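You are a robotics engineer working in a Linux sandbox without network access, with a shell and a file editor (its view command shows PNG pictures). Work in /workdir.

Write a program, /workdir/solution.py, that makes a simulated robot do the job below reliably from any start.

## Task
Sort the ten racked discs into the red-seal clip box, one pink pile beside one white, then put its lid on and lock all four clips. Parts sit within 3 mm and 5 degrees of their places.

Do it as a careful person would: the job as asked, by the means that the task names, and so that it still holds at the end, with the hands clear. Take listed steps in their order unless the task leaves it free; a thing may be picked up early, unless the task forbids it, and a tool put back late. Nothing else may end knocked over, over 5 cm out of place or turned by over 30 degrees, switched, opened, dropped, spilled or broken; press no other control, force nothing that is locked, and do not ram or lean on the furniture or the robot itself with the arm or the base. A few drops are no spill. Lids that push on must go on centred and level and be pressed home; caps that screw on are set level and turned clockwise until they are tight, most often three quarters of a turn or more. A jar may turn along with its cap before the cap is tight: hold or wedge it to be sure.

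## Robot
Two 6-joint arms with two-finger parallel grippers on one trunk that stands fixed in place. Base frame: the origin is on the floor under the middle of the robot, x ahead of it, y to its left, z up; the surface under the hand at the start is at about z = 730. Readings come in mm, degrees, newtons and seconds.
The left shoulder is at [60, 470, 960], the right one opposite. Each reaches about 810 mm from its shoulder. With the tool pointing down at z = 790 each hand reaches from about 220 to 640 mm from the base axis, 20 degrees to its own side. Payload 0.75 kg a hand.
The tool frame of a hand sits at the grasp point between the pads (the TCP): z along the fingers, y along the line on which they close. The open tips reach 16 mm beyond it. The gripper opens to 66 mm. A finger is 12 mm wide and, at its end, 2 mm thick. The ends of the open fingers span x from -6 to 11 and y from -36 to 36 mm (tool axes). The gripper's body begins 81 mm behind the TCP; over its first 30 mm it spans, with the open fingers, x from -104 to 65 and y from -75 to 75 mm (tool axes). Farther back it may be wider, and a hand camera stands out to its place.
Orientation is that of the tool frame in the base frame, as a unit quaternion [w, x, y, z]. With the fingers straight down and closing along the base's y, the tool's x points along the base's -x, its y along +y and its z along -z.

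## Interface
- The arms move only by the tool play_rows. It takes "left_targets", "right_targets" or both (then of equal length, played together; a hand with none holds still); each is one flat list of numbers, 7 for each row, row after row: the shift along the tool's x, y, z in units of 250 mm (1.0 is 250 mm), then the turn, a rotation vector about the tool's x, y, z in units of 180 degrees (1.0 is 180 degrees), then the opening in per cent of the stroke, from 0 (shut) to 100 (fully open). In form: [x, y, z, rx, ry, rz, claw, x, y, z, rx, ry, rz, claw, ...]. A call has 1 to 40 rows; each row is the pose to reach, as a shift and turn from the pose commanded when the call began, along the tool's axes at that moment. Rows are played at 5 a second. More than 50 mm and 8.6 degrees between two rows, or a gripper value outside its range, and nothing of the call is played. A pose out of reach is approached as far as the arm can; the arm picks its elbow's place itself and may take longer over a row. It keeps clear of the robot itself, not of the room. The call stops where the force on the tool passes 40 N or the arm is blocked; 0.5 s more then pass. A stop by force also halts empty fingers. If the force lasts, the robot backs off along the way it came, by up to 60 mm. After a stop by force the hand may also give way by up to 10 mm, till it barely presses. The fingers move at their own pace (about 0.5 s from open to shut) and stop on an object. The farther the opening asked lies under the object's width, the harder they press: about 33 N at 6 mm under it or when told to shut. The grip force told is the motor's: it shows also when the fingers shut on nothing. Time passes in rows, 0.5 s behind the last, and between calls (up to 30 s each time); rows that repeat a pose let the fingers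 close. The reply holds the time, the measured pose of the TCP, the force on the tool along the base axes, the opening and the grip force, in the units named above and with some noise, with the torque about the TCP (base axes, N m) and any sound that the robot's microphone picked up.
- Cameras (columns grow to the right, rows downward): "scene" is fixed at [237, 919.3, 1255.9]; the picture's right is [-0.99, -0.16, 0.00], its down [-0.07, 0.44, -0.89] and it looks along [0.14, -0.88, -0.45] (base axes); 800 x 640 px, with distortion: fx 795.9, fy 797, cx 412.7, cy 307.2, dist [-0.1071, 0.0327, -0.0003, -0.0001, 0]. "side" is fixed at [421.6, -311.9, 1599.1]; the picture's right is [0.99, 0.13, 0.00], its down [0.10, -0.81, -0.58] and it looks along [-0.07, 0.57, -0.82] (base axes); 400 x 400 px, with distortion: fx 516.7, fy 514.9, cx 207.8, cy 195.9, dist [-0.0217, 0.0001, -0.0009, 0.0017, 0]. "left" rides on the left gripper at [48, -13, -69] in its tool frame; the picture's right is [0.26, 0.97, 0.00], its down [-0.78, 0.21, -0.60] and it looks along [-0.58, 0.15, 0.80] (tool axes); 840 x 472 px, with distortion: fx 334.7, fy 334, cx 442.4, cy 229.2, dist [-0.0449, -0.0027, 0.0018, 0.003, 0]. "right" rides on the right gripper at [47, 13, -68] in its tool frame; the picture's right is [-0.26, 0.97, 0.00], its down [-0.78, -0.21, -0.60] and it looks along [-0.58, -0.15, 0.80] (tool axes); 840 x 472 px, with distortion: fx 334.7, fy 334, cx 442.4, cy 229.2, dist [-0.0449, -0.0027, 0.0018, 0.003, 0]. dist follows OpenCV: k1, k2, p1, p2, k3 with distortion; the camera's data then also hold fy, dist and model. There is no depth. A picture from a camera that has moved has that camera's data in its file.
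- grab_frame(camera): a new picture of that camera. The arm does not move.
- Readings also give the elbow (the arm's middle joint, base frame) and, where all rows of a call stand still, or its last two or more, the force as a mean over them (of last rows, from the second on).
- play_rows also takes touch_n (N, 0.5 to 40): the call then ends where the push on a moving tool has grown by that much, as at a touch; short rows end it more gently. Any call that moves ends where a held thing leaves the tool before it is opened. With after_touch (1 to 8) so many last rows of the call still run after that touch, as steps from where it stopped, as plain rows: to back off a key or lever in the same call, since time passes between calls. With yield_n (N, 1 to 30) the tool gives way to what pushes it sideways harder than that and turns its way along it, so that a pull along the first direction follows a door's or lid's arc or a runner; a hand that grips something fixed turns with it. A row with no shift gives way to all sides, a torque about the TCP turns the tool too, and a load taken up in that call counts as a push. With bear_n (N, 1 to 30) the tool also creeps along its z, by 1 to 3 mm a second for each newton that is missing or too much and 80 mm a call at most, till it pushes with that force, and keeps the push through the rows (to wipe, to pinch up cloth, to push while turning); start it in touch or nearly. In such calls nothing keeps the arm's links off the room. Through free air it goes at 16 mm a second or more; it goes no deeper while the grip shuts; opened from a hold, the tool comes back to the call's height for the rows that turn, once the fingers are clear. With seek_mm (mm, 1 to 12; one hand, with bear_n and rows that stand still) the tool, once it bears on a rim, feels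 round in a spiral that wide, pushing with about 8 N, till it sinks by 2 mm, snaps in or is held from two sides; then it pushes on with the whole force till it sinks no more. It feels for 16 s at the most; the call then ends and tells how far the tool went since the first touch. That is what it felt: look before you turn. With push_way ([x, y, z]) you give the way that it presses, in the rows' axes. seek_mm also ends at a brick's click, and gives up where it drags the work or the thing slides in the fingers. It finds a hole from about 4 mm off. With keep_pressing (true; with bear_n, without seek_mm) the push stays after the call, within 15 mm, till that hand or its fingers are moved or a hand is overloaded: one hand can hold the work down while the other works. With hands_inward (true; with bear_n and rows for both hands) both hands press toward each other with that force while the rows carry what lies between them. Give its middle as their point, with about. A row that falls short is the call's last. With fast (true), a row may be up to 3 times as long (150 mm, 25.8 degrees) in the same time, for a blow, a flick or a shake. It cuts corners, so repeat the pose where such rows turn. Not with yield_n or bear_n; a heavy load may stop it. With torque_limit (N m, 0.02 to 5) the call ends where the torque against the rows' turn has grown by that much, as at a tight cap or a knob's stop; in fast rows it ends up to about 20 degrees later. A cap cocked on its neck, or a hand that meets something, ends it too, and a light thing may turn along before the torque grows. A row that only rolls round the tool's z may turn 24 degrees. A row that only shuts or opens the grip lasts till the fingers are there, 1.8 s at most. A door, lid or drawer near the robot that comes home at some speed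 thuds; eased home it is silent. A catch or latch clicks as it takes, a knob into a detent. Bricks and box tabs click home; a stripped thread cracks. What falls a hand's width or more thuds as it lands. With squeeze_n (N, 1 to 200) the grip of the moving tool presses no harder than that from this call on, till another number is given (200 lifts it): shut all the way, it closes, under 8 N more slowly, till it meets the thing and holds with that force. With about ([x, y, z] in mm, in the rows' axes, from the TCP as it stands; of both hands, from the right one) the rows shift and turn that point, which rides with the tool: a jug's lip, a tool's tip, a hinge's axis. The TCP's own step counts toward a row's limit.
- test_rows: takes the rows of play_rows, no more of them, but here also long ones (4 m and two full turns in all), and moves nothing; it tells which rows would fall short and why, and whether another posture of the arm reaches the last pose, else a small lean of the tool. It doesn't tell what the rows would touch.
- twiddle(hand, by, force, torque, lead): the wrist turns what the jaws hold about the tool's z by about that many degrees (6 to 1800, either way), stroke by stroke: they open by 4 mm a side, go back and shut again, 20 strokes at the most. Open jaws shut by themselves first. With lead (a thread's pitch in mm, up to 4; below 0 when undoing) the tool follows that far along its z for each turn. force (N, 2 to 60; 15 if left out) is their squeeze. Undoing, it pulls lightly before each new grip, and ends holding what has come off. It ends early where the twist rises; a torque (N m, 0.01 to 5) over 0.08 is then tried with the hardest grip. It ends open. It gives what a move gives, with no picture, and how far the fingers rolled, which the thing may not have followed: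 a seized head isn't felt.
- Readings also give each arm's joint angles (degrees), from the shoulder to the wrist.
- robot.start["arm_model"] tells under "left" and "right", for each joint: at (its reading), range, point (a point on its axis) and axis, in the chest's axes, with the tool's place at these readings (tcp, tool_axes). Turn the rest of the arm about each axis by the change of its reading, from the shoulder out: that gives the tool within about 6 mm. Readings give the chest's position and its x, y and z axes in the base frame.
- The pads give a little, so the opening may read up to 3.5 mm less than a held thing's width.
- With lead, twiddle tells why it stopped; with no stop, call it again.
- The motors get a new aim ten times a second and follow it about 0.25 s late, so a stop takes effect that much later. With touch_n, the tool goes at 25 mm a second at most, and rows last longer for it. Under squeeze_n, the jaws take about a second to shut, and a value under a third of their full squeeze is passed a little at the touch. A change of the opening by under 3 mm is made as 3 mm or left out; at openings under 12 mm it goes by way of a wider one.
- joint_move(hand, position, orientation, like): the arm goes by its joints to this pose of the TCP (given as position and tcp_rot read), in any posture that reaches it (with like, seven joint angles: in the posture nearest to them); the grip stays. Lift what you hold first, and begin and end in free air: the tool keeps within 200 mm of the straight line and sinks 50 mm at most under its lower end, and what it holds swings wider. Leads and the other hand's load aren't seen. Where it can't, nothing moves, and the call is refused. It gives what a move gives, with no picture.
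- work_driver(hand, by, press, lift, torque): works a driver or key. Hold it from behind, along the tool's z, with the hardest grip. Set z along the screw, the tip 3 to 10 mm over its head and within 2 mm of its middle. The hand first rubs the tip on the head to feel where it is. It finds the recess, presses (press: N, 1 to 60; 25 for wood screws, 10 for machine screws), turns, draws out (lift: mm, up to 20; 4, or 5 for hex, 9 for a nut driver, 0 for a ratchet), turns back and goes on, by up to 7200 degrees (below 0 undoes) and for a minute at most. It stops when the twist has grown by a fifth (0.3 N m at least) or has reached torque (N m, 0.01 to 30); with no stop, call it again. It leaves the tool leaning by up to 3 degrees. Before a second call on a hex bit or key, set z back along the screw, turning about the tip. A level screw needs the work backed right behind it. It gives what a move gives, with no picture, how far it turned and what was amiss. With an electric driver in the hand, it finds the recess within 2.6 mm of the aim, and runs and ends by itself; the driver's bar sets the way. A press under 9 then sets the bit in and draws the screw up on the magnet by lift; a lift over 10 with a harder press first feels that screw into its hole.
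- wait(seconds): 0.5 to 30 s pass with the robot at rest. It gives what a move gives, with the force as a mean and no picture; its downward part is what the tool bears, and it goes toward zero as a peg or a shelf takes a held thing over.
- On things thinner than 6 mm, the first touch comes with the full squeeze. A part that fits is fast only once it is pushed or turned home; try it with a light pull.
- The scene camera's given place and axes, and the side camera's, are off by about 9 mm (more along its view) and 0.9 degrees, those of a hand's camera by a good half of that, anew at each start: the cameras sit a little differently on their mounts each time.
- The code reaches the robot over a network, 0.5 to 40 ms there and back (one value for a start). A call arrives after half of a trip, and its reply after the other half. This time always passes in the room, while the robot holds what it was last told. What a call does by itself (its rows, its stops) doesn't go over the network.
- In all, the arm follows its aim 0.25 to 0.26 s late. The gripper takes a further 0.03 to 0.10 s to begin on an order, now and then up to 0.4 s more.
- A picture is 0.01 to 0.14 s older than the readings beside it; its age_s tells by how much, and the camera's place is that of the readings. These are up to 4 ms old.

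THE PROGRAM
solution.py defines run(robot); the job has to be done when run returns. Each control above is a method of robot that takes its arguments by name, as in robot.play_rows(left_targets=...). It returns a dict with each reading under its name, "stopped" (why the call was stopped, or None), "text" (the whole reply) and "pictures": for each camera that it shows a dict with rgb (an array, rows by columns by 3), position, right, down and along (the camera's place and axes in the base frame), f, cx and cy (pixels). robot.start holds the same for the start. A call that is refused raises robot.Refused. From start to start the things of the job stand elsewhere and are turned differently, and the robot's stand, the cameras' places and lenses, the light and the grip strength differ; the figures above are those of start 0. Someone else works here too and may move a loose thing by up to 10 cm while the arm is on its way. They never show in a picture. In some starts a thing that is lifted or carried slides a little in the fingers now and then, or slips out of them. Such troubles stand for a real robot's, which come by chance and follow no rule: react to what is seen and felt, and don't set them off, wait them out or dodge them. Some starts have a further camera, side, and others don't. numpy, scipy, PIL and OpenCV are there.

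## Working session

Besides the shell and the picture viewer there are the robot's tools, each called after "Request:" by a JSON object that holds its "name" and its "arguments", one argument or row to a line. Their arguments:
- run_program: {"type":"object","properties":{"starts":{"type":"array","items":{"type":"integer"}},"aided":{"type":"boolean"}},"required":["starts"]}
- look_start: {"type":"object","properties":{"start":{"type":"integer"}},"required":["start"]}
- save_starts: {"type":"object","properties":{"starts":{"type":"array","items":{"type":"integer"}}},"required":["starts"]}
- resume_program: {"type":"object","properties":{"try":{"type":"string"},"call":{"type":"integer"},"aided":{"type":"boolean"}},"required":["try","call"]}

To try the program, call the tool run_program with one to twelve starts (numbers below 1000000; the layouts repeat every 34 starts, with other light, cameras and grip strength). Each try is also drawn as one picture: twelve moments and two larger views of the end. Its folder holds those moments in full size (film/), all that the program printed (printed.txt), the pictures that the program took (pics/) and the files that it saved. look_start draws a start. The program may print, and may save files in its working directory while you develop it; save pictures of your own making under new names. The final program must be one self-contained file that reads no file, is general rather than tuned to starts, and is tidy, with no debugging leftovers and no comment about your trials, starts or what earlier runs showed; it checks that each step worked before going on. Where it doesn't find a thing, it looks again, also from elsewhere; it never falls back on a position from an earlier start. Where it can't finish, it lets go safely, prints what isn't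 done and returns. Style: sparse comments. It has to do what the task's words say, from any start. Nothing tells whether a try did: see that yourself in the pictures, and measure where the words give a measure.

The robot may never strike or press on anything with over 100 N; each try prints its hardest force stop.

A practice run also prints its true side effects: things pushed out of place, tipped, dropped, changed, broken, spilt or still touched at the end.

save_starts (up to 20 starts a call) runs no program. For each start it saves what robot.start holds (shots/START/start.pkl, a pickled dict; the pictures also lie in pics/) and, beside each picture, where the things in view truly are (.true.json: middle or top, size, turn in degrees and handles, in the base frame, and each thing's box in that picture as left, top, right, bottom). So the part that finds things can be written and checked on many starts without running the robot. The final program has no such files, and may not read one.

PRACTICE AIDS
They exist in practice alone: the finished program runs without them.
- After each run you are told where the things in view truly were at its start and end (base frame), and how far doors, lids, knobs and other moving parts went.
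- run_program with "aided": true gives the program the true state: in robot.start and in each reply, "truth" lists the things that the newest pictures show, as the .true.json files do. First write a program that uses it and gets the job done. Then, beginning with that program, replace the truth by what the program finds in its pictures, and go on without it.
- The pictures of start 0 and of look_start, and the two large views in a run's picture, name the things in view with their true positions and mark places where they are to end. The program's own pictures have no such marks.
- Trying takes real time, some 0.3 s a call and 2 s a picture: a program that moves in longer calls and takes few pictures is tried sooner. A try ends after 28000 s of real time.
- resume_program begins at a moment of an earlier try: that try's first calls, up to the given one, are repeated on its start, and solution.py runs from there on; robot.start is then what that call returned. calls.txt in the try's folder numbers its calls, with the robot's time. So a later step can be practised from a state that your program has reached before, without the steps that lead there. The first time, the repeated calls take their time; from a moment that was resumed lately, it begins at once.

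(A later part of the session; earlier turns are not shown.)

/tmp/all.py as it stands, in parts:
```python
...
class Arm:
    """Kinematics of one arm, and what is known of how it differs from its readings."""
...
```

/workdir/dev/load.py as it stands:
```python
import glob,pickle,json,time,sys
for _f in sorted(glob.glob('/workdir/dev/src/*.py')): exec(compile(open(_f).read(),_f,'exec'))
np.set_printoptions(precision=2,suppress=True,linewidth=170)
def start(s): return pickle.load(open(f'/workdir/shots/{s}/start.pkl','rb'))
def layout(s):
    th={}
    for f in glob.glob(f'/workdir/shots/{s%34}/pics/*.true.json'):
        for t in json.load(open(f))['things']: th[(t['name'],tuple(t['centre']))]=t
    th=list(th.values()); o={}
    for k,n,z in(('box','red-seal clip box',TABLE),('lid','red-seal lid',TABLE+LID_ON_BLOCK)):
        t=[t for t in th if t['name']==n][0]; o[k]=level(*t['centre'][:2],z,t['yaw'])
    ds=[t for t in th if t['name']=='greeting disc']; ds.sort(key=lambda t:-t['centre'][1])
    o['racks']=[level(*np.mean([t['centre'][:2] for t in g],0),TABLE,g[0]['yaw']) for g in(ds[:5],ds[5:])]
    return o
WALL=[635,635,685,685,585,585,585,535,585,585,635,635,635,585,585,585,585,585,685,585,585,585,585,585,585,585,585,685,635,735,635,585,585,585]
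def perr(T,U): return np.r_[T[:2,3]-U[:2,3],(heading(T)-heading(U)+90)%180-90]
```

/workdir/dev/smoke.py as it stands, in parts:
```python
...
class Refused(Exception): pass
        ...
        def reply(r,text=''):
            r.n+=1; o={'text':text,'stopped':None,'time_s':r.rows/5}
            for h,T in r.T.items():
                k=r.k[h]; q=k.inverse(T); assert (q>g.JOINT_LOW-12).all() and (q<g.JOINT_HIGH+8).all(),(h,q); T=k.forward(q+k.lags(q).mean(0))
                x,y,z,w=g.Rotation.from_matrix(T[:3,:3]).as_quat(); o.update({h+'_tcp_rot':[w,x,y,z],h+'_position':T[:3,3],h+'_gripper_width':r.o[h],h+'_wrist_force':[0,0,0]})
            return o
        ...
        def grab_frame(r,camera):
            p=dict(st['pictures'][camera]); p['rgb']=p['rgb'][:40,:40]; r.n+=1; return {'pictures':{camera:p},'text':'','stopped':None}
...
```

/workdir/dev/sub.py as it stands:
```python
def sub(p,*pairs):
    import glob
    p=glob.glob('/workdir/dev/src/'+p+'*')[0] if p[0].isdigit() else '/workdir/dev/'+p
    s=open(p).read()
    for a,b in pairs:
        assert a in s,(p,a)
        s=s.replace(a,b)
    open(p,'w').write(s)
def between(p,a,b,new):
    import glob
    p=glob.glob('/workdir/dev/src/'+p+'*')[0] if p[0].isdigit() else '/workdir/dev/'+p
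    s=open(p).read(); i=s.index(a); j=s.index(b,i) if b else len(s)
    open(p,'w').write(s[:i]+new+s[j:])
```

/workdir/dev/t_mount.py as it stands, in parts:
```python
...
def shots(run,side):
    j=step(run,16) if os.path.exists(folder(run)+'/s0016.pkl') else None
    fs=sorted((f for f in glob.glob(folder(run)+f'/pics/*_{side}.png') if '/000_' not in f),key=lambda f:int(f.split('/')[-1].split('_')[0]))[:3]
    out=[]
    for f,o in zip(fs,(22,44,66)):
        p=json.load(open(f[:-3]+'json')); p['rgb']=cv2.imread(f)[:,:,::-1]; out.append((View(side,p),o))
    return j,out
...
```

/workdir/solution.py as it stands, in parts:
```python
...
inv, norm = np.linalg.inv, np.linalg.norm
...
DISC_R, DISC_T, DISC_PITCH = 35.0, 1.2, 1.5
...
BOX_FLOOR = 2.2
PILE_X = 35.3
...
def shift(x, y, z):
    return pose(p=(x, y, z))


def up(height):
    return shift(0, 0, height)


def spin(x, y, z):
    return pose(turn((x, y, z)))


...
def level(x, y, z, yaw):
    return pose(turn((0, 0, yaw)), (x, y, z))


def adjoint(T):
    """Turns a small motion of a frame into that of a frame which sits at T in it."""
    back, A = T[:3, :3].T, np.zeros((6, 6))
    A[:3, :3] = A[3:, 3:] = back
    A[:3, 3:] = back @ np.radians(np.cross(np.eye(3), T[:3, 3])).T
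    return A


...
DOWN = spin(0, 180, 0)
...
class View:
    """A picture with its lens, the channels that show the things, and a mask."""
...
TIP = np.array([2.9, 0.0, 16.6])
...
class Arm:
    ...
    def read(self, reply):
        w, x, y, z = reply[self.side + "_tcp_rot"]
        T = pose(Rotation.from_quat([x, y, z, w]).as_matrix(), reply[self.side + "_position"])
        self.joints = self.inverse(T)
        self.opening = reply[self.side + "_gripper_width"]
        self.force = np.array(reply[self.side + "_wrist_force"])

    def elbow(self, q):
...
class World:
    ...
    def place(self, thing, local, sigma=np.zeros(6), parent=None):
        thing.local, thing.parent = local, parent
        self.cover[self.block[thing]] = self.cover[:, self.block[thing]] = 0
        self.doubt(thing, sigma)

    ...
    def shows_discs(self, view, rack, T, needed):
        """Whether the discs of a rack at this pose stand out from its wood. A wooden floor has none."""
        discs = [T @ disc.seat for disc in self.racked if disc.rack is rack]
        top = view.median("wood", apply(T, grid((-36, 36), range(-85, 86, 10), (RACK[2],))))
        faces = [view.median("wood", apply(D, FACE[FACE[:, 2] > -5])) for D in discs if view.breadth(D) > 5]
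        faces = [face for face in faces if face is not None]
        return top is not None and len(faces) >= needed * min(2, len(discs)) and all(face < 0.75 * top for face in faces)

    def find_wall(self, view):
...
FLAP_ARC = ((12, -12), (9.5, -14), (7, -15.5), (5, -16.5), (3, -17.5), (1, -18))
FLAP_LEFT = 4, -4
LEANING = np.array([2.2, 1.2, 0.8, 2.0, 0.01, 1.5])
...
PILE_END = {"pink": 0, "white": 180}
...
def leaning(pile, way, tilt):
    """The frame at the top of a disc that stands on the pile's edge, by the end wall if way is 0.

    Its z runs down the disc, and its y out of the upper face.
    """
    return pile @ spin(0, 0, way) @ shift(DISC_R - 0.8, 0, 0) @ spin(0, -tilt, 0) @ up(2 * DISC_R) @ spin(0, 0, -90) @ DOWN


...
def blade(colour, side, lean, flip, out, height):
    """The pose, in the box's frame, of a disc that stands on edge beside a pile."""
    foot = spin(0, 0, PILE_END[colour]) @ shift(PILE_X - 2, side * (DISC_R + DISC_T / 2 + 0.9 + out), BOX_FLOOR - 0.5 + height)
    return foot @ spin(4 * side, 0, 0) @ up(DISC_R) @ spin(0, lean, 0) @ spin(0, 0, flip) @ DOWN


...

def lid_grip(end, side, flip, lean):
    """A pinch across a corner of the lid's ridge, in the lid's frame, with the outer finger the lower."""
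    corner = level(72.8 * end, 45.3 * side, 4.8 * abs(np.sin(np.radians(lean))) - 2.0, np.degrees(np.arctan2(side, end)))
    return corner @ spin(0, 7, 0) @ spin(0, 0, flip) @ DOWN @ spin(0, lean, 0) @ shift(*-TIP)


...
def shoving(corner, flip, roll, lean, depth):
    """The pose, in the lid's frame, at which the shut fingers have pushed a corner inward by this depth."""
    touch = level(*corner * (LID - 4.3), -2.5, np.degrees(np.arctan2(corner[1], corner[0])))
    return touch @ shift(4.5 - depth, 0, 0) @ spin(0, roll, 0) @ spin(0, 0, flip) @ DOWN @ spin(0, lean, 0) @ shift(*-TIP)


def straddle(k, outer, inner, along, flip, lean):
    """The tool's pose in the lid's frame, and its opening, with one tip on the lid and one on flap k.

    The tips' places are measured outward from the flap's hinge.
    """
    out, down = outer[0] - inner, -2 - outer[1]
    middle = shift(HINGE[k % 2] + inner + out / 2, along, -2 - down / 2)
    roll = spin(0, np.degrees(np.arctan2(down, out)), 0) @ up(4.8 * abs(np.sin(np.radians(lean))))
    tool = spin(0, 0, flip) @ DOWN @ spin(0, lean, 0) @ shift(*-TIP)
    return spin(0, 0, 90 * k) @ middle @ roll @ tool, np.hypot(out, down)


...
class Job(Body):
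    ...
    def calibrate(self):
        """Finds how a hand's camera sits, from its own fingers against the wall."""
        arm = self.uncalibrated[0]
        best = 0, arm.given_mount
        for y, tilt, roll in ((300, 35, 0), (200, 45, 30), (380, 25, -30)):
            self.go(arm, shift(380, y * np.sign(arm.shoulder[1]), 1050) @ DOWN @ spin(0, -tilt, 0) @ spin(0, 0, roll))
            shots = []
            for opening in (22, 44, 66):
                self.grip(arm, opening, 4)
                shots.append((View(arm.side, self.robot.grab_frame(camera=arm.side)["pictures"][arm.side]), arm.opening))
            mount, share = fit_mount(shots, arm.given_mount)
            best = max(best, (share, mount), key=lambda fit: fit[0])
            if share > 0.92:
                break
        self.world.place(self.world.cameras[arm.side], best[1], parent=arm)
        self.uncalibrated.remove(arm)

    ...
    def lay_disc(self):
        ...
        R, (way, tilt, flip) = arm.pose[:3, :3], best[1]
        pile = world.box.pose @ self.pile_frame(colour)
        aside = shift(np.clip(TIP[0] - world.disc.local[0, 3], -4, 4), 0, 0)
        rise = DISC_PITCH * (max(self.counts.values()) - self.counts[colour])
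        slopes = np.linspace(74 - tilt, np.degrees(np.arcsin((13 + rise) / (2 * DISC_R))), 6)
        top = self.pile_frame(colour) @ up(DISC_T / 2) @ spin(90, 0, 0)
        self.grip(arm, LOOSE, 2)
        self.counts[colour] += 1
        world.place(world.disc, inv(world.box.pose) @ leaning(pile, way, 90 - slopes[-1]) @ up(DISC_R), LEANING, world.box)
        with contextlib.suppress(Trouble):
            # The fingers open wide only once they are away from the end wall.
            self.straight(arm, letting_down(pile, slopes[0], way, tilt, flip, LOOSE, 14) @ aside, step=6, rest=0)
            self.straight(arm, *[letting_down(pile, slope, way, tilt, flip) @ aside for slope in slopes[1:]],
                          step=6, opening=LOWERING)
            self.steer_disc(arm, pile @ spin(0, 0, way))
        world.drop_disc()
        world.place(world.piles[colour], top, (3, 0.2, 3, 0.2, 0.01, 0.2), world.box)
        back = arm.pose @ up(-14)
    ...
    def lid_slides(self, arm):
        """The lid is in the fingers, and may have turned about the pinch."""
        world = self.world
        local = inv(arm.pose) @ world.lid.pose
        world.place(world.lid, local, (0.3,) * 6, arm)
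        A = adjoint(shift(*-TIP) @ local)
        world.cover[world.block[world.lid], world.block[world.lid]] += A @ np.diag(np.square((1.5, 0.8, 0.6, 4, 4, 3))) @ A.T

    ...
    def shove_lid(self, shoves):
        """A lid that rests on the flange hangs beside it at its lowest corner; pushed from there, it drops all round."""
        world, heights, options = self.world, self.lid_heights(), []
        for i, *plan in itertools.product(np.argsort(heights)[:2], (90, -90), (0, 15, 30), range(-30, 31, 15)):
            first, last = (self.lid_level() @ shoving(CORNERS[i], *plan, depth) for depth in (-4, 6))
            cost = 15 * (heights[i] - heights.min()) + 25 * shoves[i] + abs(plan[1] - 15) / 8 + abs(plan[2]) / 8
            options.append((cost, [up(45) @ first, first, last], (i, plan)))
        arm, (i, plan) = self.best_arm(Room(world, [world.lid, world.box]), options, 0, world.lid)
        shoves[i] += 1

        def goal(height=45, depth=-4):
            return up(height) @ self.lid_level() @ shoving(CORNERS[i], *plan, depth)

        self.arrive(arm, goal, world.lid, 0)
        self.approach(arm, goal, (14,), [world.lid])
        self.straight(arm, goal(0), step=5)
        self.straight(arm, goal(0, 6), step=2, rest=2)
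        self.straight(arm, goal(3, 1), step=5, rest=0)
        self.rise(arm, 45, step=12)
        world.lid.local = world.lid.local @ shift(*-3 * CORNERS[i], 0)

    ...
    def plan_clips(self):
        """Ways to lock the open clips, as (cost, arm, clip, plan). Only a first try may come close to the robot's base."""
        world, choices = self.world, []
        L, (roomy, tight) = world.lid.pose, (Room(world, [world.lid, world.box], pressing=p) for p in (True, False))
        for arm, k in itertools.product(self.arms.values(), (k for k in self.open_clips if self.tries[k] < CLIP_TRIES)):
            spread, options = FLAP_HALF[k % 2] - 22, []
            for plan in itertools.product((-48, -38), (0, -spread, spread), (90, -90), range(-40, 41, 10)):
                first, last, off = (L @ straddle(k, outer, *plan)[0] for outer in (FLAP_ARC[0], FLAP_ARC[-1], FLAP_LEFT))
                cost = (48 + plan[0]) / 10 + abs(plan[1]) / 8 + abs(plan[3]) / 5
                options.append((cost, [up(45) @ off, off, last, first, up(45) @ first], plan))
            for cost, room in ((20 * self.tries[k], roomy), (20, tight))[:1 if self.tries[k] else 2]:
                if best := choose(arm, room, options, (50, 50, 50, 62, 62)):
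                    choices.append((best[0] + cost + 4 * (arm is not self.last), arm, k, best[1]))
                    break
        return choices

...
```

```bash
cd /workdir; grep -n "\.force" dev/*.py | cut -d: -f1 | sort -u | tr '\n' ' '; cat > /tmp/e.py <<'E'
exec(open('/workdir/dev/sub.py').read())
sub('20',('''        self.force = np.array(reply[self.side + "_wrist_force"])\n''',''))
sub('30',
('''        return top is not None and len(faces) >= needed * min(2, len(discs)) and all(face < 0.75 * top for face in faces)
''','''        enough = len(faces) >= needed * min(2, len(discs))
        return enough and top is not None and all(face < 0.75 * top for face in faces)
'''))
sub('60',
('''    return pile @ spin(0, 0, way) @ shift(DISC_R - 0.8, 0, 0) @ spin(0, -tilt, 0) @ up(2 * DISC_R) @ spin(0, 0, -90) @ DOWN
''','''    foot = pile @ spin(0, 0, way) @ shift(DISC_R - 0.8, 0, 0)
    return foot @ spin(0, -tilt, 0) @ up(2 * DISC_R) @ spin(0, 0, -90) @ DOWN
'''),
('''    foot = spin(0, 0, PILE_END[colour]) @ shift(PILE_X - 2, side * (DISC_R + DISC_T / 2 + 0.9 + out), BOX_FLOOR - 0.5 + height)
''','''    aside = side * (DISC_R + DISC_T / 2 + 0.9 + out)
    foot = spin(0, 0, PILE_END[colour]) @ shift(PILE_X - 2, aside, BOX_FLOOR - 0.5 + height)
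'''),
('''    corner = level(72.8 * end, 45.3 * side, 4.8 * abs(np.sin(np.radians(lean))) - 2.0, np.degrees(np.arctan2(side, end)))
''','''    corner = level(72.8 * end, 45.3 * side, tip_dip(lean) - 2.0, np.degrees(np.arctan2(side, end)))
'''),
('''def lid_grip(''','''def tip_dip(lean):
    """How far a corner of a fingertip lies below its middle when the tool leans."""
    return 4.8 * abs(np.sin(np.radians(lean)))


def fingertips(flip, lean):
    """The tool's pose with its fingertips at the origin."""
    return spin(0, 0, flip) @ DOWN @ spin(0, lean, 0) @ shift(*-TIP)


def lid_grip('''),
("    return corner @ spin(0, 7, 0) @ spin(0, 0, flip) @ DOWN @ spin(0, lean, 0) @ shift(*-TIP)\n","    return corner @ spin(0, 7, 0) @ fingertips(flip, lean)\n"),
("@ spin(0, roll, 0) @ spin(0, 0, flip) @ DOWN @ spin(0, lean, 0) @ shift(*-TIP)\n","@ spin(0, roll, 0) @ fingertips(flip, lean)\n"),
(''' @ up(4.8 * abs(np.sin(np.radians(lean))))
    tool = spin(0, 0, flip) @ DOWN @ spin(0, lean, 0) @ shift(*-TIP)
    return spin(0, 0, 90 * k) @ middle @ roll @ tool, np.hypot(out, down)
''',''' @ up(tip_dip(lean))
    return spin(0, 0, 90 * k) @ middle @ roll @ fingertips(flip, lean), np.hypot(out, down)
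'''),
('''                shots.append((View(arm.side, self.robot.grab_frame(camera=arm.side)["pictures"][arm.side]), arm.opening))
''','''                picture = self.robot.grab_frame(camera=arm.side)["pictures"][arm.side]
                shots.append((View(arm.side, picture), arm.opening))
'''),
('''        world.place(world.disc, inv(world.box.pose) @ leaning(pile, way, 90 - slopes[-1]) @ up(DISC_R), LEANING, world.box)
''','''        lowered = leaning(pile, way, 90 - slopes[-1]) @ up(DISC_R)
        world.place(world.disc, inv(world.box.pose) @ lowered, LEANING, world.box)
'''),
('''        A = adjoint(shift(*-TIP) @ local)
        world.cover[world.block[world.lid], world.block[world.lid]] += A @''','''        A, lid = adjoint(shift(*-TIP) @ local), world.block[world.lid]
        world.cover[lid, lid] += A @'''),
('"""A lid that rests on the flange hangs beside it at its lowest corner; pushed from there, it drops all round."""','"""A lid on the flange hangs beside it at its lowest corner; pushed from there, it drops all round."""'),
('"""Ways to lock the open clips, as (cost, arm, clip, plan). Only a first try may come close to the robot\'s base."""','"""Ways to lock the open clips, as (cost, arm, clip, plan). Only a first try may come close to the base."""'),
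('''                first, last, off = (L @ straddle(k, outer, *plan)[0] for outer in (FLAP_ARC[0], FLAP_ARC[-1], FLAP_LEFT))
''','''                first, last, off = (L @ straddle(k, tip, *plan)[0] for tip in (FLAP_ARC[0], FLAP_ARC[-1], FLAP_LEFT))
'''))
E
python3 /tmp/e.py; awk 'length>120 {print FILENAME":"FNR": "$0}' dev/src/*.py; cat dev/src/*.py > solution.py; timeout 500 python3 dev/smoke.py 0 2>&1 | tail -5; grep -n "print(\|open(\|import " solution.py; wc -l solution.py; grep -c "#" solution.py
```

```text
dev/a7.py dev/clipaid.py dev/e12.py dev/e13.py dev/e4.py dev/e5.py dev/e6.py dev/e7.py dev/e8.py dev/e9.py dev/p1.py dev/p11.py dev/p14.py dev/p2.py dev/p3.py dev/p5.py dev/t_131.py dev/t_f.py dev/t_force.py 0 calls 425 t=454 cpu=8 {'pink': 6, 'white': 4} True [] []
5:import contextlib
6:import itertools
8:import cv2
9:import numpy as np
10:from scipy.linalg import block_diag
11:from scipy.ndimage import maximum_filter1d
12:from scipy.spatial import ConvexHull, distance_matrix
13:from scipy.spatial.transform import Rotation
1380:                print("Trying again:", trouble)
1398:            print(f"Not done: {missing} of the discs are not on their piles.")
1400:            print(f"Perhaps not done: the {colour} pile was not seen lying in its place.")
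1402:            print("Not done: the lid is not on the box.")
1404:            print(f"Not done: {len(self.open_clips)} of the clips are not locked.")
1990:                print("Trying again:", trouble)
2120 solution.py
28
```

```bash
cd /workdir; cat >> dev/aid.py <<'E'
_read=Arm.read
def _read2(s,reply): _read(s,reply); s.force=np.array(reply[s.side+'_wrist_force'])
Arm.read=_read2
E
cp -r dev/src dev/src_bak_ctx15b; ls runs/111_start176 | head -20; ls runs/111_start176/film | head -20; tail -3 runs/111_start176/printed.txt; ls runs/111_start176/pics | tail -3
```

```text
calls.txt
film
film.png
pics
printed.txt
solution.py
00_0s.png
01_67s.png
02_130s.png
03_223s.png
04_310s.png
05_363s.png
06_447s.png
07_480s.png
08_506s.png
09_550s.png
10_630s.png
11_733s.png
634_left.png
636_left.json
636_left.png
```

Request:
{"name": "run_program", "arguments": {
  "starts": [197,198,199,200,201,202,203,204,205,206]
}}

```text
start 197: the program ran to its end; ended at 792 s after 600 calls; force stops 0; side effects: none; picture: runs/115_start197/film.png
truly, at the start (base frame, mm): red-seal clip box middle [380.0, 75.0, 760.0], turned -81.0 degrees; greeting disc middle [446.0, 270.0, 775.0], turned -94.0 degrees; greeting disc middle [482.0, 267.0, 775.0], turned -94.0 degrees; greeting disc middle [518.0, 265.0, 775.0], turned -94.0 degrees; greeting disc middle [554.0, 263.0, 775.0], turned -94.0 degrees; greeting disc middle [590.0, 260.0, 775.0], turned -94.0 degrees; greeting disc middle [397.0, -111.0, 775.0], turned -102.0 degrees; greeting disc middle [433.0, -119.0, 775.0], turned -102.0 degrees; greeting disc middle [468.0, -126.0, 775.0], turned -102.0 degrees; greeting disc middle [503.0, -133.0, 775.0], turned -102.0 degrees; greeting disc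 middle [538.0, -140.0, 775.0], turned -102.0 degrees; red-seal lid middle [573.0, 60.0, 776.0], turned -83.0 degrees; disc rack middle [468.0, -126.0, 744.0], turned -102.0 degrees; red lid four-dot clip middle [509.0, 52.0, 780.0], turned to 0.0 degrees (shut 90.0, open 0.0); red lid one-dot clip middle [584.0, -32.0, 780.0], turned to 0.0 degrees (shut 90.0, open 0.0); lid block middle [573.0, 60.0, 752.0], turned -83.0 degrees
truly, at the end (base frame, mm): red-seal clip box middle [380.0, 80.0, 760.0], turned -81.0 degrees; greeting disc middle [374.0, 116.0, 736.0], turned -164.0 degrees; greeting disc middle [384.0, 45.0, 733.0], turned 16.0 degrees; greeting disc middle [374.0, 116.0, 733.0], turned -164.0 degrees; greeting disc middle [373.0, 115.0, 734.0], turned -164.0 degrees; greeting disc middle [387.0, 45.0, 735.0], turned 3.0 degrees; greeting disc middle [386.0, 46.0, 737.0], turned -58.0 degrees; greeting disc middle [375.0, 116.0, 739.0], turned 1.0 degrees; greeting disc middle [384.0, 47.0, 736.0], turned -58.0 degrees; greeting disc middle [375.0, 116.0, 737.0], turned -163.0 degrees; greeting disc middle [375.0, 116.0, 740.0], turned -156.0 degrees; red-seal lid middle [379.0, 81.0, 792.0], turned -81.0 degrees; red lid three-dot clip middle [367.0, 163.0, 785.0], turned to 90.0 degrees (shut 90.0, open 0.0)
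truly, parts that move: red lid four-dot clip turns from 90 (shut) to 0 (open) degrees: 0 at the start, 0 to 90 on the way, 90 at the end; red lid one-dot clip turns from 90 (shut) to 0 (open) degrees: 0 at the start, 0 to 90 on the way, 90 at the end; red lid three-dot clip turns from 90 (shut) to 0 (open) degrees: 0 at the start, 0 to 90 on the way, 90 at the end; red lid two-dot clip turns from 90 (shut) to 0 (open) degrees: 0 at the start, 0 to 90 on the way, 90 at the end

start 198: the program ran to its end; ended at 675 s after 536 calls; force stops 0; side effects: none; picture: runs/115_start198/film.png
truly, at the start (base frame, mm): red-seal clip box middle [362.0, -11.0, 760.0], turned 8.0 degrees; greeting disc middle [383.0, 224.0, 775.0], turned -99.0 degrees; greeting disc middle [418.0, 219.0, 775.0], turned -99.0 degrees; greeting disc middle [454.0, 213.0, 775.0], turned -99.0 degrees; greeting disc middle [489.0, 207.0, 775.0], turned -99.0 degrees; greeting disc middle [525.0, 201.0, 775.0], turned -99.0 degrees; greeting disc middle [295.0, -158.0, 775.0], turned -101.0 degrees; greeting disc middle [330.0, -164.0, 775.0], turned -101.0 degrees; greeting disc middle [365.0, -171.0, 775.0], turned -101.0 degrees; greeting disc middle [401.0, -178.0, 775.0], turned -101.0 degrees; greeting disc middle [436.0, -185.0, 775.0], turned -101.0 degrees; red-seal lid middle [530.0, 26.0, 776.0], turned -91.0 degrees; disc rack middle [365.0, -171.0, 744.0], turned -101.0 degrees; red lid one-dot clip middle [528.0, -66.0, 780.0], turned to 0.0 degrees (shut 90.0, open 0.0); red lid four-dot clip middle [465.0, 27.0, 780.0], turned to 0.0 degrees (shut 90.0, open 0.0); lid block middle [530.0, 26.0, 752.0], turned -91.0 degrees
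truly, at the end (base frame, mm): red-seal clip box middle [360.0, -9.0, 760.0], turned 7.0 degrees; greeting disc middle [396.0, -5.0, 736.0], turned -90.0 degrees; greeting disc middle [325.0, -15.0, 735.0], turned -76.0 degrees; greeting disc middle [396.0, -5.0, 733.0], turned -90.0 degrees; greeting disc middle [396.0, -5.0, 734.0], turned -91.0 degrees; greeting disc middle [325.0, -14.0, 733.0], turned -75.0 degrees; greeting disc middle [325.0, -14.0, 737.0], turned -75.0 degrees; greeting disc middle [394.0, -5.0, 740.0], turned -90.0 degrees; greeting disc middle [325.0, -13.0, 736.0], turned -75.0 degrees; greeting disc middle [395.0, -6.0, 739.0], turned -91.0 degrees; greeting disc middle [394.0, -5.0, 737.0], turned -91.0 degrees; red-seal lid middle [361.0, -8.0, 792.0], turned -173.0 degrees
truly, parts that move: red lid one-dot clip turns from 90 (shut) to 0 (open) degrees: 0 at the start, 0 to 90 on the way, 90 at the end; red lid four-dot clip turns from 90 (shut) to 0 (open) degrees: 0 at the start, 0 to 90 on the way, 90 at the end; red lid three-dot clip turns from 90 (shut) to 0 (open) degrees: 0 at the start, 0 to 90 on the way, 90 at the end; red lid two-dot clip turns from 90 (shut) to 0 (open) degrees: 0 at the start, 0 to 90 on the way, 90 at the end

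start 199: the program ran to its end; ended at 829 s after 613 calls; force stops 0; side effects: none; picture: runs/115_start199/film.png
truly, at the start (base frame, mm): red-seal clip box middle [419.0, 150.0, 760.0], turned -92.0 degrees; greeting disc middle [412.0, 322.0, 775.0], turned -97.0 degrees; greeting disc middle [448.0, 318.0, 775.0], turned -97.0 degrees; greeting disc middle [484.0, 313.0, 775.0], turned -97.0 degrees; greeting disc middle [519.0, 308.0, 775.0], turned -97.0 degrees; greeting disc middle [555.0, 304.0, 775.0], turned -97.0 degrees; greeting disc middle [428.0, -75.0, 775.0], turned -120.0 degrees; greeting disc middle [460.0, -93.0, 775.0], turned -120.0 degrees; greeting disc middle [491.0, -110.0, 775.0], turned -120.0 degrees; greeting disc middle [522.0, -128.0, 775.0], turned -120.0 degrees; greeting disc middle [553.0, -146.0, 775.0], turned -120.0 degrees; red-seal lid middle [585.0, 96.0, 776.0], turned -88.0 degrees; disc rack middle [491.0, -110.0, 744.0], turned -120.0 degrees; red lid four-dot clip middle [520.0, 94.0, 780.0], turned to 0.0 degrees (shut 90.0, open 0.0); red lid one-dot clip middle [588.0, 4.0, 780.0], turned to 0.0 degrees (shut 90.0, open 0.0); red lid three-dot clip middle [582.0, 189.0, 780.0], turned to 0.0 degrees (shut 90.0, open 0.0)
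truly, at the end (base frame, mm): red-seal clip box middle [397.0, 166.0, 760.0], turned -90.0 degrees; greeting disc middle [393.0, 202.0, 736.0], turned -173.0 degrees; greeting disc middle [396.0, 131.0, 735.0], turned 172.0 degrees; greeting disc middle [393.0, 202.0, 733.0], turned -8.0 degrees; greeting disc middle [394.0, 202.0, 734.0], turned -173.0 degrees; greeting disc middle [395.0, 131.0, 733.0], turned 172.0 degrees; greeting disc middle [397.0, 131.0, 736.0], turned 130.0 degrees; greeting disc middle [395.0, 202.0, 737.0], turned -128.0 degrees; greeting disc middle [397.0, 130.0, 737.0], turned 127.0 degrees; greeting disc middle [392.0, 201.0, 739.0], turned -141.0 degrees; greeting disc middle [393.0, 200.0, 740.0], turned -139.0 degrees; red-seal lid middle [397.0, 166.0, 792.0], turned -90.0 degrees; red lid three-dot clip middle [397.0, 249.0, 785.0], turned to 90.0 degrees (shut 90.0, open 0.0); red lid four-dot clip middle [342.0, 167.0, 785.0], turned to 90.0 degrees (shut 90.0, open 0.0); disc rack middle [483.0, 313.0, 744.0], turned -96.0 degrees
truly, parts that move: red lid four-dot clip turns from 90 (shut) to 0 (open) degrees: 0 at the start, 0 to 90 on the way, 90 at the end; red lid one-dot clip turns from 90 (shut) to 0 (open) degrees: 0 at the start, 0 to 90 on the way, 90 at the end; red lid three-dot clip turns from 90 (shut) to 0 (open) degrees: 0 at the start, 0 to 90 on the way, 90 at the end; red lid two-dot clip turns from 90 (shut) to 0 (open) degrees: 0 at the start, 0 to 90 on the way, 90 at the end

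start 200: the program ran to its end; ended at 750 s after 563 calls; force stops 0; side effects: none; picture: runs/115_start200/film.png
truly, at the start (base frame, mm): red-seal clip box middle [386.0, 133.0, 760.0], turned -77.0 degrees; greeting disc middle [333.0, 296.0, 775.0], turned -84.0 degrees; greeting disc middle [369.0, 300.0, 775.0], turned -84.0 degrees; greeting disc middle [405.0, 304.0, 775.0], turned -84.0 degrees; greeting disc middle [441.0, 308.0, 775.0], turned -84.0 degrees; greeting disc middle [476.0, 312.0, 775.0], turned -84.0 degrees; greeting disc middle [352.0, -79.0, 775.0], turned -93.0 degrees; greeting disc middle [388.0, -81.0, 775.0], turned -93.0 degrees; greeting disc middle [424.0, -83.0, 775.0], turned -93.0 degrees; greeting disc middle [460.0, -85.0, 775.0], turned -93.0 degrees; greeting disc middle [496.0, -87.0, 775.0], turned -93.0 degrees; red-seal lid middle [558.0, 124.0, 776.0], turned -106.0 degrees; disc rack middle [405.0, 304.0, 744.0], turned -84.0 degrees; disc rack middle [424.0, -83.0, 744.0], turned -93.0 degrees; red lid four-dot clip middle [496.0, 142.0, 780.0], turned to 0.0 degrees (shut 90.0, open 0.0); red lid three-dot clip middle [584.0, 213.0, 780.0], turned to 0.0 degrees (shut 90.0, open 0.0)
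truly, at the end (base frame, mm): red-seal clip box middle [386.0, 135.0, 760.0], turned -77.0 degrees; greeting disc middle [378.0, 168.0, 734.0], turned -158.0 degrees; greeting disc middle [393.0, 101.0, 735.0], turned 21.0 degrees; greeting disc middle [379.0, 169.0, 733.0], turned -160.0 degrees; greeting disc middle [377.0, 169.0, 736.0], turned 5.0 degrees; greeting disc middle [394.0, 101.0, 733.0], turned 20.0 degrees; greeting disc middle [392.0, 100.0, 738.0], turned -10.0 degrees; greeting disc middle [377.0, 168.0, 737.0], turned 158.0 degrees; greeting disc middle [393.0, 100.0, 736.0], turned -145.0 degrees; greeting disc middle [379.0, 169.0, 739.0], turned 161.0 degrees; greeting disc middle [378.0, 169.0, 740.0], turned 89.0 degrees; red-seal lid middle [386.0, 135.0, 792.0], turned -77.0 degrees; disc rack middle [403.0, 304.0, 744.0], turned -83.0 degrees; red lid three-dot clip middle [367.0, 215.0, 785.0], turned to 90.0 degrees (shut 90.0, open 0.0)
truly, parts that move: red lid four-dot clip turns from 90 (shut) to 0 (open) degrees: 0 at the start, 0 to 90 on the way, 90 at the end; red lid three-dot clip turns from 90 (shut) to 0 (open) degrees: 0 at the start, 0 to 90 on the way, 90 at the end; red lid one-dot clip turns from 90 (shut) to 0 (open) degrees: 0 at the start, 0 to 90 on the way, 90 at the end; red lid two-dot clip turns from 90 (shut) to 0 (open) degrees: 0 at the start, 0 to 90 on the way, 90 at the end

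start 201: the program ran to its end; ended at 722 s after 561 calls; force stops 0; side effects: none; picture: runs/115_start201/film.png
truly, at the start (base frame, mm): red-seal clip box middle [332.0, 216.0, 760.0], turned -113.0 degrees; greeting disc middle [367.0, 373.0, 775.0], turned -70.0 degrees; greeting disc middle [401.0, 385.0, 775.0], turned -70.0 degrees; greeting disc middle [435.0, 398.0, 775.0], turned -70.0 degrees; greeting disc middle [469.0, 410.0, 775.0], turned -70.0 degrees; greeting disc middle [502.0, 422.0, 775.0], turned -70.0 degrees; greeting disc middle [283.0, -50.0, 775.0], turned -59.0 degrees; greeting disc middle [314.0, -32.0, 775.0], turned -59.0 degrees; greeting disc middle [345.0, -13.0, 775.0], turned -59.0 degrees; greeting disc middle [376.0, 5.0, 775.0], turned -59.0 degrees; greeting disc middle [407.0, 23.0, 775.0], turned -59.0 degrees; red-seal lid middle [505.0, 188.0, 776.0], turned -94.0 degrees; disc rack middle [435.0, 398.0, 744.0], turned -70.0 degrees; red lid three-dot clip middle [511.0, 280.0, 780.0], turned to 0.0 degrees (shut 90.0, open 0.0); red lid four-dot clip middle [440.0, 192.0, 780.0], turned to 0.0 degrees (shut 90.0, open 0.0); disc rack middle [345.0, -13.0, 744.0], turned -59.0 degrees
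truly, at the end (base frame, mm): red-seal clip box middle [330.0, 219.0, 760.0], turned -114.0 degrees; greeting disc middle [344.0, 252.0, 739.0], turned -32.0 degrees; greeting disc middle [316.0, 188.0, 734.0], turned -16.0 degrees; greeting disc middle [343.0, 252.0, 733.0], turned -31.0 degrees; greeting disc middle [343.0, 250.0, 740.0], turned -31.0 degrees; greeting disc middle [316.0, 186.0, 738.0], turned 158.0 degrees; greeting disc middle [316.0, 188.0, 736.0], turned -16.0 degrees; greeting disc middle [343.0, 252.0, 736.0], turned -32.0 degrees; greeting disc middle [315.0, 187.0, 733.0], turned -15.0 degrees; greeting disc middle [343.0, 252.0, 734.0], turned -32.0 degrees; greeting disc middle [344.0, 252.0, 737.0], turned -30.0 degrees; red-seal lid middle [330.0, 219.0, 792.0], turned -113.0 degrees; red lid three-dot clip middle [363.0, 295.0, 785.0], turned to 90.0 degrees (shut 90.0, open 0.0); red lid four-dot clip middle [279.0, 241.0, 785.0], turned to 90.0 degrees (shut 90.0, open 0.0); disc rack middle [433.0, 398.0, 744.0], turned -69.0 degrees; red lid two-dot clip middle [381.0, 197.0, 785.0], turned to 90.0 degrees (shut 90.0, open 0.0)
truly, parts that move: red lid three-dot clip turns from 90 (shut) to 0 (open) degrees: 0 at the start, 0 to 90 on the way, 90 at the end; red lid four-dot clip turns from 90 (shut) to 0 (open) degrees: 0 at the start, 0 to 90 on the way, 90 at the end; red lid one-dot clip turns from 90 (shut) to 0 (open) degrees: 0 at the start, 0 to 90 on the way, 90 at the end; red lid two-dot clip turns from 90 (shut) to 0 (open) degrees: 0 at the start, 0 to 90 on the way, 90 at the end

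start 202: the program ran to its end; ended at 881 s after 693 calls; force stops 0; side effects: none; picture: runs/115_start202/film.png
truly, at the start (base frame, mm): red-seal clip box middle [296.0, 59.0, 760.0], turned -103.0 degrees; greeting disc middle [293.0, 236.0, 775.0], turned -58.0 degrees; greeting disc middle [324.0, 255.0, 775.0], turned -58.0 degrees; greeting disc middle [354.0, 274.0, 775.0], turned -58.0 degrees; greeting disc middle [384.0, 293.0, 775.0], turned -58.0 degrees; greeting disc middle [415.0, 313.0, 775.0], turned -58.0 degrees; greeting disc middle [260.0, -111.0, 775.0], turned -92.0 degrees; greeting disc middle [296.0, -112.0, 775.0], turned -92.0 degrees; greeting disc middle [332.0, -113.0, 775.0], turned -92.0 degrees; greeting disc middle [368.0, -114.0, 775.0], turned -92.0 degrees; greeting disc middle [404.0, -115.0, 775.0], turned -92.0 degrees; red-seal lid middle [450.0, 84.0, 776.0], turned -99.0 degrees; red lid three-dot clip middle [464.0, 176.0, 780.0], turned to 0.0 degrees (shut 90.0, open 0.0); red lid four-dot clip middle [386.0, 94.0, 780.0], turned to 0.0 degrees (shut 90.0, open 0.0); disc rack middle [354.0, 274.0, 744.0], turned -58.0 degrees; lid block middle [450.0, 84.0, 752.0], turned -99.0 degrees
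truly, at the end (base frame, mm): red-seal clip box middle [294.0, 58.0, 760.0], turned -103.0 degrees; greeting disc middle [301.0, 93.0, 734.0], turned -23.0 degrees; greeting disc middle [285.0, 24.0, 735.0], turned -5.0 degrees; greeting disc middle [302.0, 92.0, 733.0], turned -23.0 degrees; greeting disc middle [300.0, 93.0, 736.0], turned -22.0 degrees; greeting disc middle [284.0, 24.0, 733.0], turned -4.0 degrees; greeting disc middle [282.0, 25.0, 736.0], turned -20.0 degrees; greeting disc middle [301.0, 93.0, 737.0], turned 8.0 degrees; greeting disc middle [285.0, 23.0, 737.0], turned -35.0 degrees; greeting disc middle [301.0, 92.0, 739.0], turned 6.0 degrees; greeting disc middle [302.0, 92.0, 740.0], turned 175.0 degrees; red-seal lid middle [294.0, 58.0, 792.0], turned -103.0 degrees; disc rack middle [355.0, 276.0, 744.0], turned -57.0 degrees; red lid three-dot clip middle [312.0, 138.0, 785.0], turned to 90.0 degrees (shut 90.0, open 0.0)
truly, parts that move: red lid three-dot clip turns from 90 (shut) to 0 (open) degrees: 0 at the start, 0 to 90 on the way, 90 at the end; red lid four-dot clip turns from 90 (shut) to 0 (open) degrees: 0 at the start, 0 to 90 on the way, 90 at the end; red lid one-dot clip turns from 90 (shut) to 0 (open) degrees: 0 at the start, 0 to 90 on the way, 90 at the end; red lid two-dot clip turns from 90 (shut) to 0 (open) degrees: 0 at the start, 0 to 90 on the way, 90 at the end
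Trying again: the lid is not seated

start 203: the program ran to its end; ended at 679 s after 533 calls; force stops 0; side effects: none; picture: runs/115_start203/film.png
truly, at the start (base frame, mm): red-seal clip box middle [346.0, 82.0, 760.0], turned 121.0 degrees; greeting disc middle [318.0, 341.0, 775.0], turned -120.0 degrees; greeting disc middle [350.0, 323.0, 775.0], turned -120.0 degrees; greeting disc middle [381.0, 305.0, 775.0], turned -120.0 degrees; greeting disc middle [412.0, 287.0, 775.0], turned -120.0 degrees; greeting disc middle [443.0, 269.0, 775.0], turned -120.0 degrees; greeting disc middle [253.0, -128.0, 775.0], turned -74.0 degrees; greeting disc middle [288.0, -119.0, 775.0], turned -74.0 degrees; greeting disc middle [323.0, -109.0, 775.0], turned -74.0 degrees; greeting disc middle [357.0, -99.0, 775.0], turned -74.0 degrees; greeting disc middle [392.0, -89.0, 775.0], turned -74.0 degrees; red-seal lid middle [496.0, 118.0, 776.0], turned -79.0 degrees; red lid three-dot clip middle [479.0, 209.0, 780.0], turned to 0.0 degrees (shut 90.0, open 0.0); disc rack middle [381.0, 305.0, 744.0], turned -120.0 degrees; red lid four-dot clip middle [433.0, 106.0, 780.0], turned to 0.0 degrees (shut 90.0, open 0.0); lid block middle [496.0, 118.0, 752.0], turned -79.0 degrees
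truly, at the end (base frame, mm): red-seal clip box middle [343.0, 83.0, 760.0], turned 121.0 degrees; greeting disc middle [326.0, 112.0, 736.0], turned -141.0 degrees; greeting disc middle [363.0, 52.0, 735.0], turned -155.0 degrees; greeting disc middle [326.0, 111.0, 733.0], turned -141.0 degrees; greeting disc middle [326.0, 112.0, 734.0], turned -143.0 degrees; greeting disc middle [363.0, 52.0, 733.0], turned -156.0 degrees; greeting disc middle [362.0, 52.0, 737.0], turned 21.0 degrees; greeting disc middle [326.0, 112.0, 737.0], turned 43.0 degrees; greeting disc middle [362.0, 52.0, 736.0], turned 19.0 degrees; greeting disc middle [325.0, 111.0, 739.0], turned 40.0 degrees; greeting disc middle [327.0, 111.0, 740.0], turned -171.0 degrees; red-seal lid middle [343.0, 83.0, 792.0], turned -59.0 degrees; disc rack middle [378.0, 307.0, 744.0], turned -118.0 degrees; red lid three-dot clip middle [300.0, 154.0, 785.0], turned to 90.0 degrees (shut 90.0, open 0.0)
truly, parts that move: red lid three-dot clip turns from 90 (shut) to 0 (open) degrees: 0 at the start, 0 to 90 on the way, 90 at the end; red lid four-dot clip turns from 90 (shut) to 0 (open) degrees: 0 at the start, 0 to 90 on the way, 90 at the end; red lid two-dot clip turns from 90 (shut) to 0 (open) degrees: 0 at the start, 0 to 90 on the way, 90 at the end; red lid one-dot clip turns from 90 (shut) to 0 (open) degrees: 0 at the start, 0 to 90 on the way, 90 at the end

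start 204: the program ran to its end; ended at 646 s after 515 calls; force stops 0; side effects: none; picture: runs/115_start204/film.png
truly, at the start (base frame, mm): red-seal clip box middle [394.0, 158.0, 760.0], turned -133.0 degrees; greeting disc middle [428.0, 398.0, 775.0], turned -115.0 degrees; greeting disc middle [461.0, 383.0, 775.0], turned -115.0 degrees; greeting disc middle [494.0, 368.0, 775.0], turned -115.0 degrees; greeting disc middle [526.0, 353.0, 775.0], turned -115.0 degrees; greeting disc middle [559.0, 338.0, 775.0], turned -115.0 degrees; greeting disc middle [327.0, -4.0, 775.0], turned -90.0 degrees; greeting disc middle [363.0, -4.0, 775.0], turned -90.0 degrees; greeting disc middle [399.0, -4.0, 775.0], turned -90.0 degrees; greeting disc middle [435.0, -5.0, 775.0], turned -90.0 degrees; greeting disc middle [471.0, -5.0, 775.0], turned -90.0 degrees; red-seal lid middle [564.0, 180.0, 776.0], turned -96.0 degrees; disc rack middle [399.0, -4.0, 744.0], turned -90.0 degrees; disc rack middle [494.0, 368.0, 744.0], turned -115.0 degrees; red lid four-dot clip middle [500.0, 187.0, 780.0], turned to 0.0 degrees (shut 90.0, open 0.0); red lid three-dot clip middle [574.0, 272.0, 780.0], turned to 0.0 degrees (shut 90.0, open 0.0)
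truly, at the end (base frame, mm): red-seal clip box middle [392.0, 161.0, 760.0], turned -133.0 degrees; greeting disc middle [416.0, 188.0, 736.0], turned 142.0 degrees; greeting disc middle [367.0, 135.0, 733.0], turned 129.0 degrees; greeting disc middle [416.0, 188.0, 733.0], turned 144.0 degrees; greeting disc middle [416.0, 187.0, 734.0], turned 144.0 degrees; greeting disc middle [368.0, 137.0, 737.0], turned -15.0 degrees; greeting disc middle [368.0, 135.0, 736.0], turned -50.0 degrees; greeting disc middle [416.0, 188.0, 737.0], turned -36.0 degrees; greeting disc middle [368.0, 135.0, 734.0], turned -47.0 degrees; greeting disc middle [415.0, 187.0, 739.0], turned -31.0 degrees; greeting disc middle [416.0, 187.0, 740.0], turned -29.0 degrees; red-seal lid middle [392.0, 161.0, 792.0], turned -133.0 degrees; red lid four-dot clip middle [351.0, 199.0, 785.0], turned to 90.0 degrees (shut 90.0, open 0.0); disc rack middle [495.0, 367.0, 744.0], turned -115.0 degrees; red lid three-dot clip middle [448.0, 222.0, 785.0], turned to 90.0 degrees (shut 90.0, open 0.0)
truly, parts that move: red lid four-dot clip turns from 90 (shut) to 0 (open) degrees: 0 at the start, 0 to 90 on the way, 90 at the end; red lid three-dot clip turns from 90 (shut) to 0 (open) degrees: 0 at the start, 0 to 90 on the way, 90 at the end; red lid one-dot clip turns from 90 (shut) to 0 (open) degrees: 0 at the start, 0 to 90 on the way, 90 at the end; red lid two-dot clip turns from 90 (shut) to 0 (open) degrees: 0 at the start, 0 to 90 on the way, 90 at the end

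start 205: the program ran to its end; ended at 709 s after 539 calls; force stops 0; side effects: none; picture: runs/115_start205/film.png
truly, at the start (base frame, mm): red-seal clip box middle [351.0, 53.0, 760.0], turned 103.0 degrees; greeting disc middle [378.0, 261.0, 775.0], turned -88.0 degrees; greeting disc middle [414.0, 262.0, 775.0], turned -88.0 degrees; greeting disc middle [450.0, 263.0, 775.0], turned -88.0 degrees; greeting disc middle [486.0, 265.0, 775.0], turned -88.0 degrees; greeting disc middle [522.0, 266.0, 775.0], turned -88.0 degrees; greeting disc middle [350.0, -175.0, 775.0], turned -82.0 degrees; greeting disc middle [386.0, -170.0, 775.0], turned -82.0 degrees; greeting disc middle [421.0, -166.0, 775.0], turned -82.0 degrees; greeting disc middle [457.0, -161.0, 775.0], turned -82.0 degrees; greeting disc middle [493.0, -156.0, 775.0], turned -82.0 degrees; red-seal lid middle [547.0, 43.0, 776.0], turned -75.0 degrees; disc rack middle [421.0, -166.0, 744.0], turned -82.0 degrees; red lid four-dot clip middle [485.0, 26.0, 780.0], turned to 0.0 degrees (shut 90.0, open 0.0); red lid three-dot clip middle [524.0, 132.0, 780.0], turned to 0.0 degrees (shut 90.0, open 0.0); red lid one-dot clip middle [571.0, -47.0, 780.0], turned to 0.0 degrees (shut 90.0, open 0.0)
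truly, at the end (base frame, mm): red-seal clip box middle [352.0, 50.0, 760.0], turned 103.0 degrees; greeting disc middle [344.0, 85.0, 736.0], turned -159.0 degrees; greeting disc middle [359.0, 15.0, 733.0], turned 20.0 degrees; greeting disc middle [344.0, 85.0, 733.0], turned -159.0 degrees; greeting disc middle [343.0, 85.0, 734.0], turned -159.0 degrees; greeting disc middle [359.0, 16.0, 735.0], turned 22.0 degrees; greeting disc middle [360.0, 15.0, 736.0], turned -24.0 degrees; greeting disc middle [343.0, 85.0, 737.0], turned -160.0 degrees; greeting disc middle [357.0, 15.0, 737.0], turned -30.0 degrees; greeting disc middle [344.0, 84.0, 739.0], turned -159.0 degrees; greeting disc middle [344.0, 83.0, 740.0], turned -157.0 degrees; red-seal lid middle [352.0, 50.0, 792.0], turned -77.0 degrees; disc rack middle [449.0, 263.0, 744.0], turned -88.0 degrees
truly, parts that move: red lid four-dot clip turns from 90 (shut) to 0 (open) degrees: 0 at the start, 0 to 90 on the way, 90 at the end; red lid three-dot clip turns from 90 (shut) to 0 (open) degrees: 0 at the start, 0 to 90 on the way, 90 at the end; red lid one-dot clip turns from 90 (shut) to 0 (open) degrees: 0 at the start, 0 to 90 on the way, 90 at the end; red lid two-dot clip turns from 90 (shut) to 0 (open) degrees: 0 at the start, 0 to 90 on the way, 90 at the end

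start 206: the program ran to its end; ended at 1094 s after 808 calls; force stops 0; side effects: none; picture: runs/115_start206/film.png
truly, at the start (base frame, mm): red-seal clip box middle [442.0, 104.0, 760.0], turned -79.0 degrees; greeting disc middle [416.0, 279.0, 775.0], turned -72.0 degrees; greeting disc middle [450.0, 290.0, 775.0], turned -72.0 degrees; greeting disc middle [484.0, 301.0, 775.0], turned -72.0 degrees; greeting disc middle [519.0, 311.0, 775.0], turned -72.0 degrees; greeting disc middle [553.0, 322.0, 775.0], turned -72.0 degrees; greeting disc middle [456.0, -69.0, 775.0], turned -124.0 degrees; greeting disc middle [486.0, -89.0, 775.0], turned -124.0 degrees; greeting disc middle [516.0, -109.0, 775.0], turned -124.0 degrees; greeting disc middle [546.0, -128.0, 775.0], turned -124.0 degrees; greeting disc middle [576.0, -148.0, 775.0], turned -124.0 degrees; red-seal lid middle [577.0, 119.0, 776.0], turned -79.0 degrees; red lid four-dot clip middle [513.0, 107.0, 780.0], turned to 0.0 degrees (shut 90.0, open 0.0); red lid three-dot clip middle [560.0, 210.0, 780.0], turned to 0.0 degrees (shut 90.0, open 0.0); disc rack middle [484.0, 301.0, 744.0], turned -72.0 degrees; lid block middle [577.0, 119.0, 752.0], turned -79.0 degrees
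truly, at the end (base frame, mm): red-seal clip box middle [436.0, 117.0, 760.0], turned -80.0 degrees; greeting disc middle [431.0, 152.0, 736.0], turned 2.0 degrees; greeting disc middle [440.0, 81.0, 733.0], turned 18.0 degrees; greeting disc middle [430.0, 151.0, 733.0], turned -164.0 degrees; greeting disc middle [430.0, 151.0, 734.0], turned 2.0 degrees; greeting disc middle [442.0, 81.0, 735.0], turned 17.0 degrees; greeting disc middle [442.0, 81.0, 737.0], turned 145.0 degrees; greeting disc middle [429.0, 152.0, 739.0], turned -130.0 degrees; greeting disc middle [441.0, 81.0, 736.0], turned 150.0 degrees; greeting disc middle [429.0, 151.0, 737.0], turned -129.0 degrees; greeting disc middle [431.0, 152.0, 740.0], turned -133.0 degrees; red-seal lid middle [436.0, 117.0, 792.0], turned -80.0 degrees; red lid three-dot clip middle [422.0, 198.0, 785.0], turned to 90.0 degrees (shut 90.0, open 0.0); disc rack middle [489.0, 301.0, 744.0], turned -73.0 degrees
truly, parts that move: red lid four-dot clip turns from 90 (shut) to 0 (open) degrees: 0 at the start, 0 to 90 on the way, 90 at the end; red lid three-dot clip turns from 90 (shut) to 0 (open) degrees: 0 at the start, 0 to 90 on the way, 90 at the end; red lid one-dot clip turns from 90 (shut) to 0 (open) degrees: 0 at the start, 0 to 90 on the way, 90 at the end; red lid two-dot clip turns from 90 (shut) to 0 (open) degrees: 0 at the start, 0 to 90 on the way, 90 at the end
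Trying again: the lid is not seated
```

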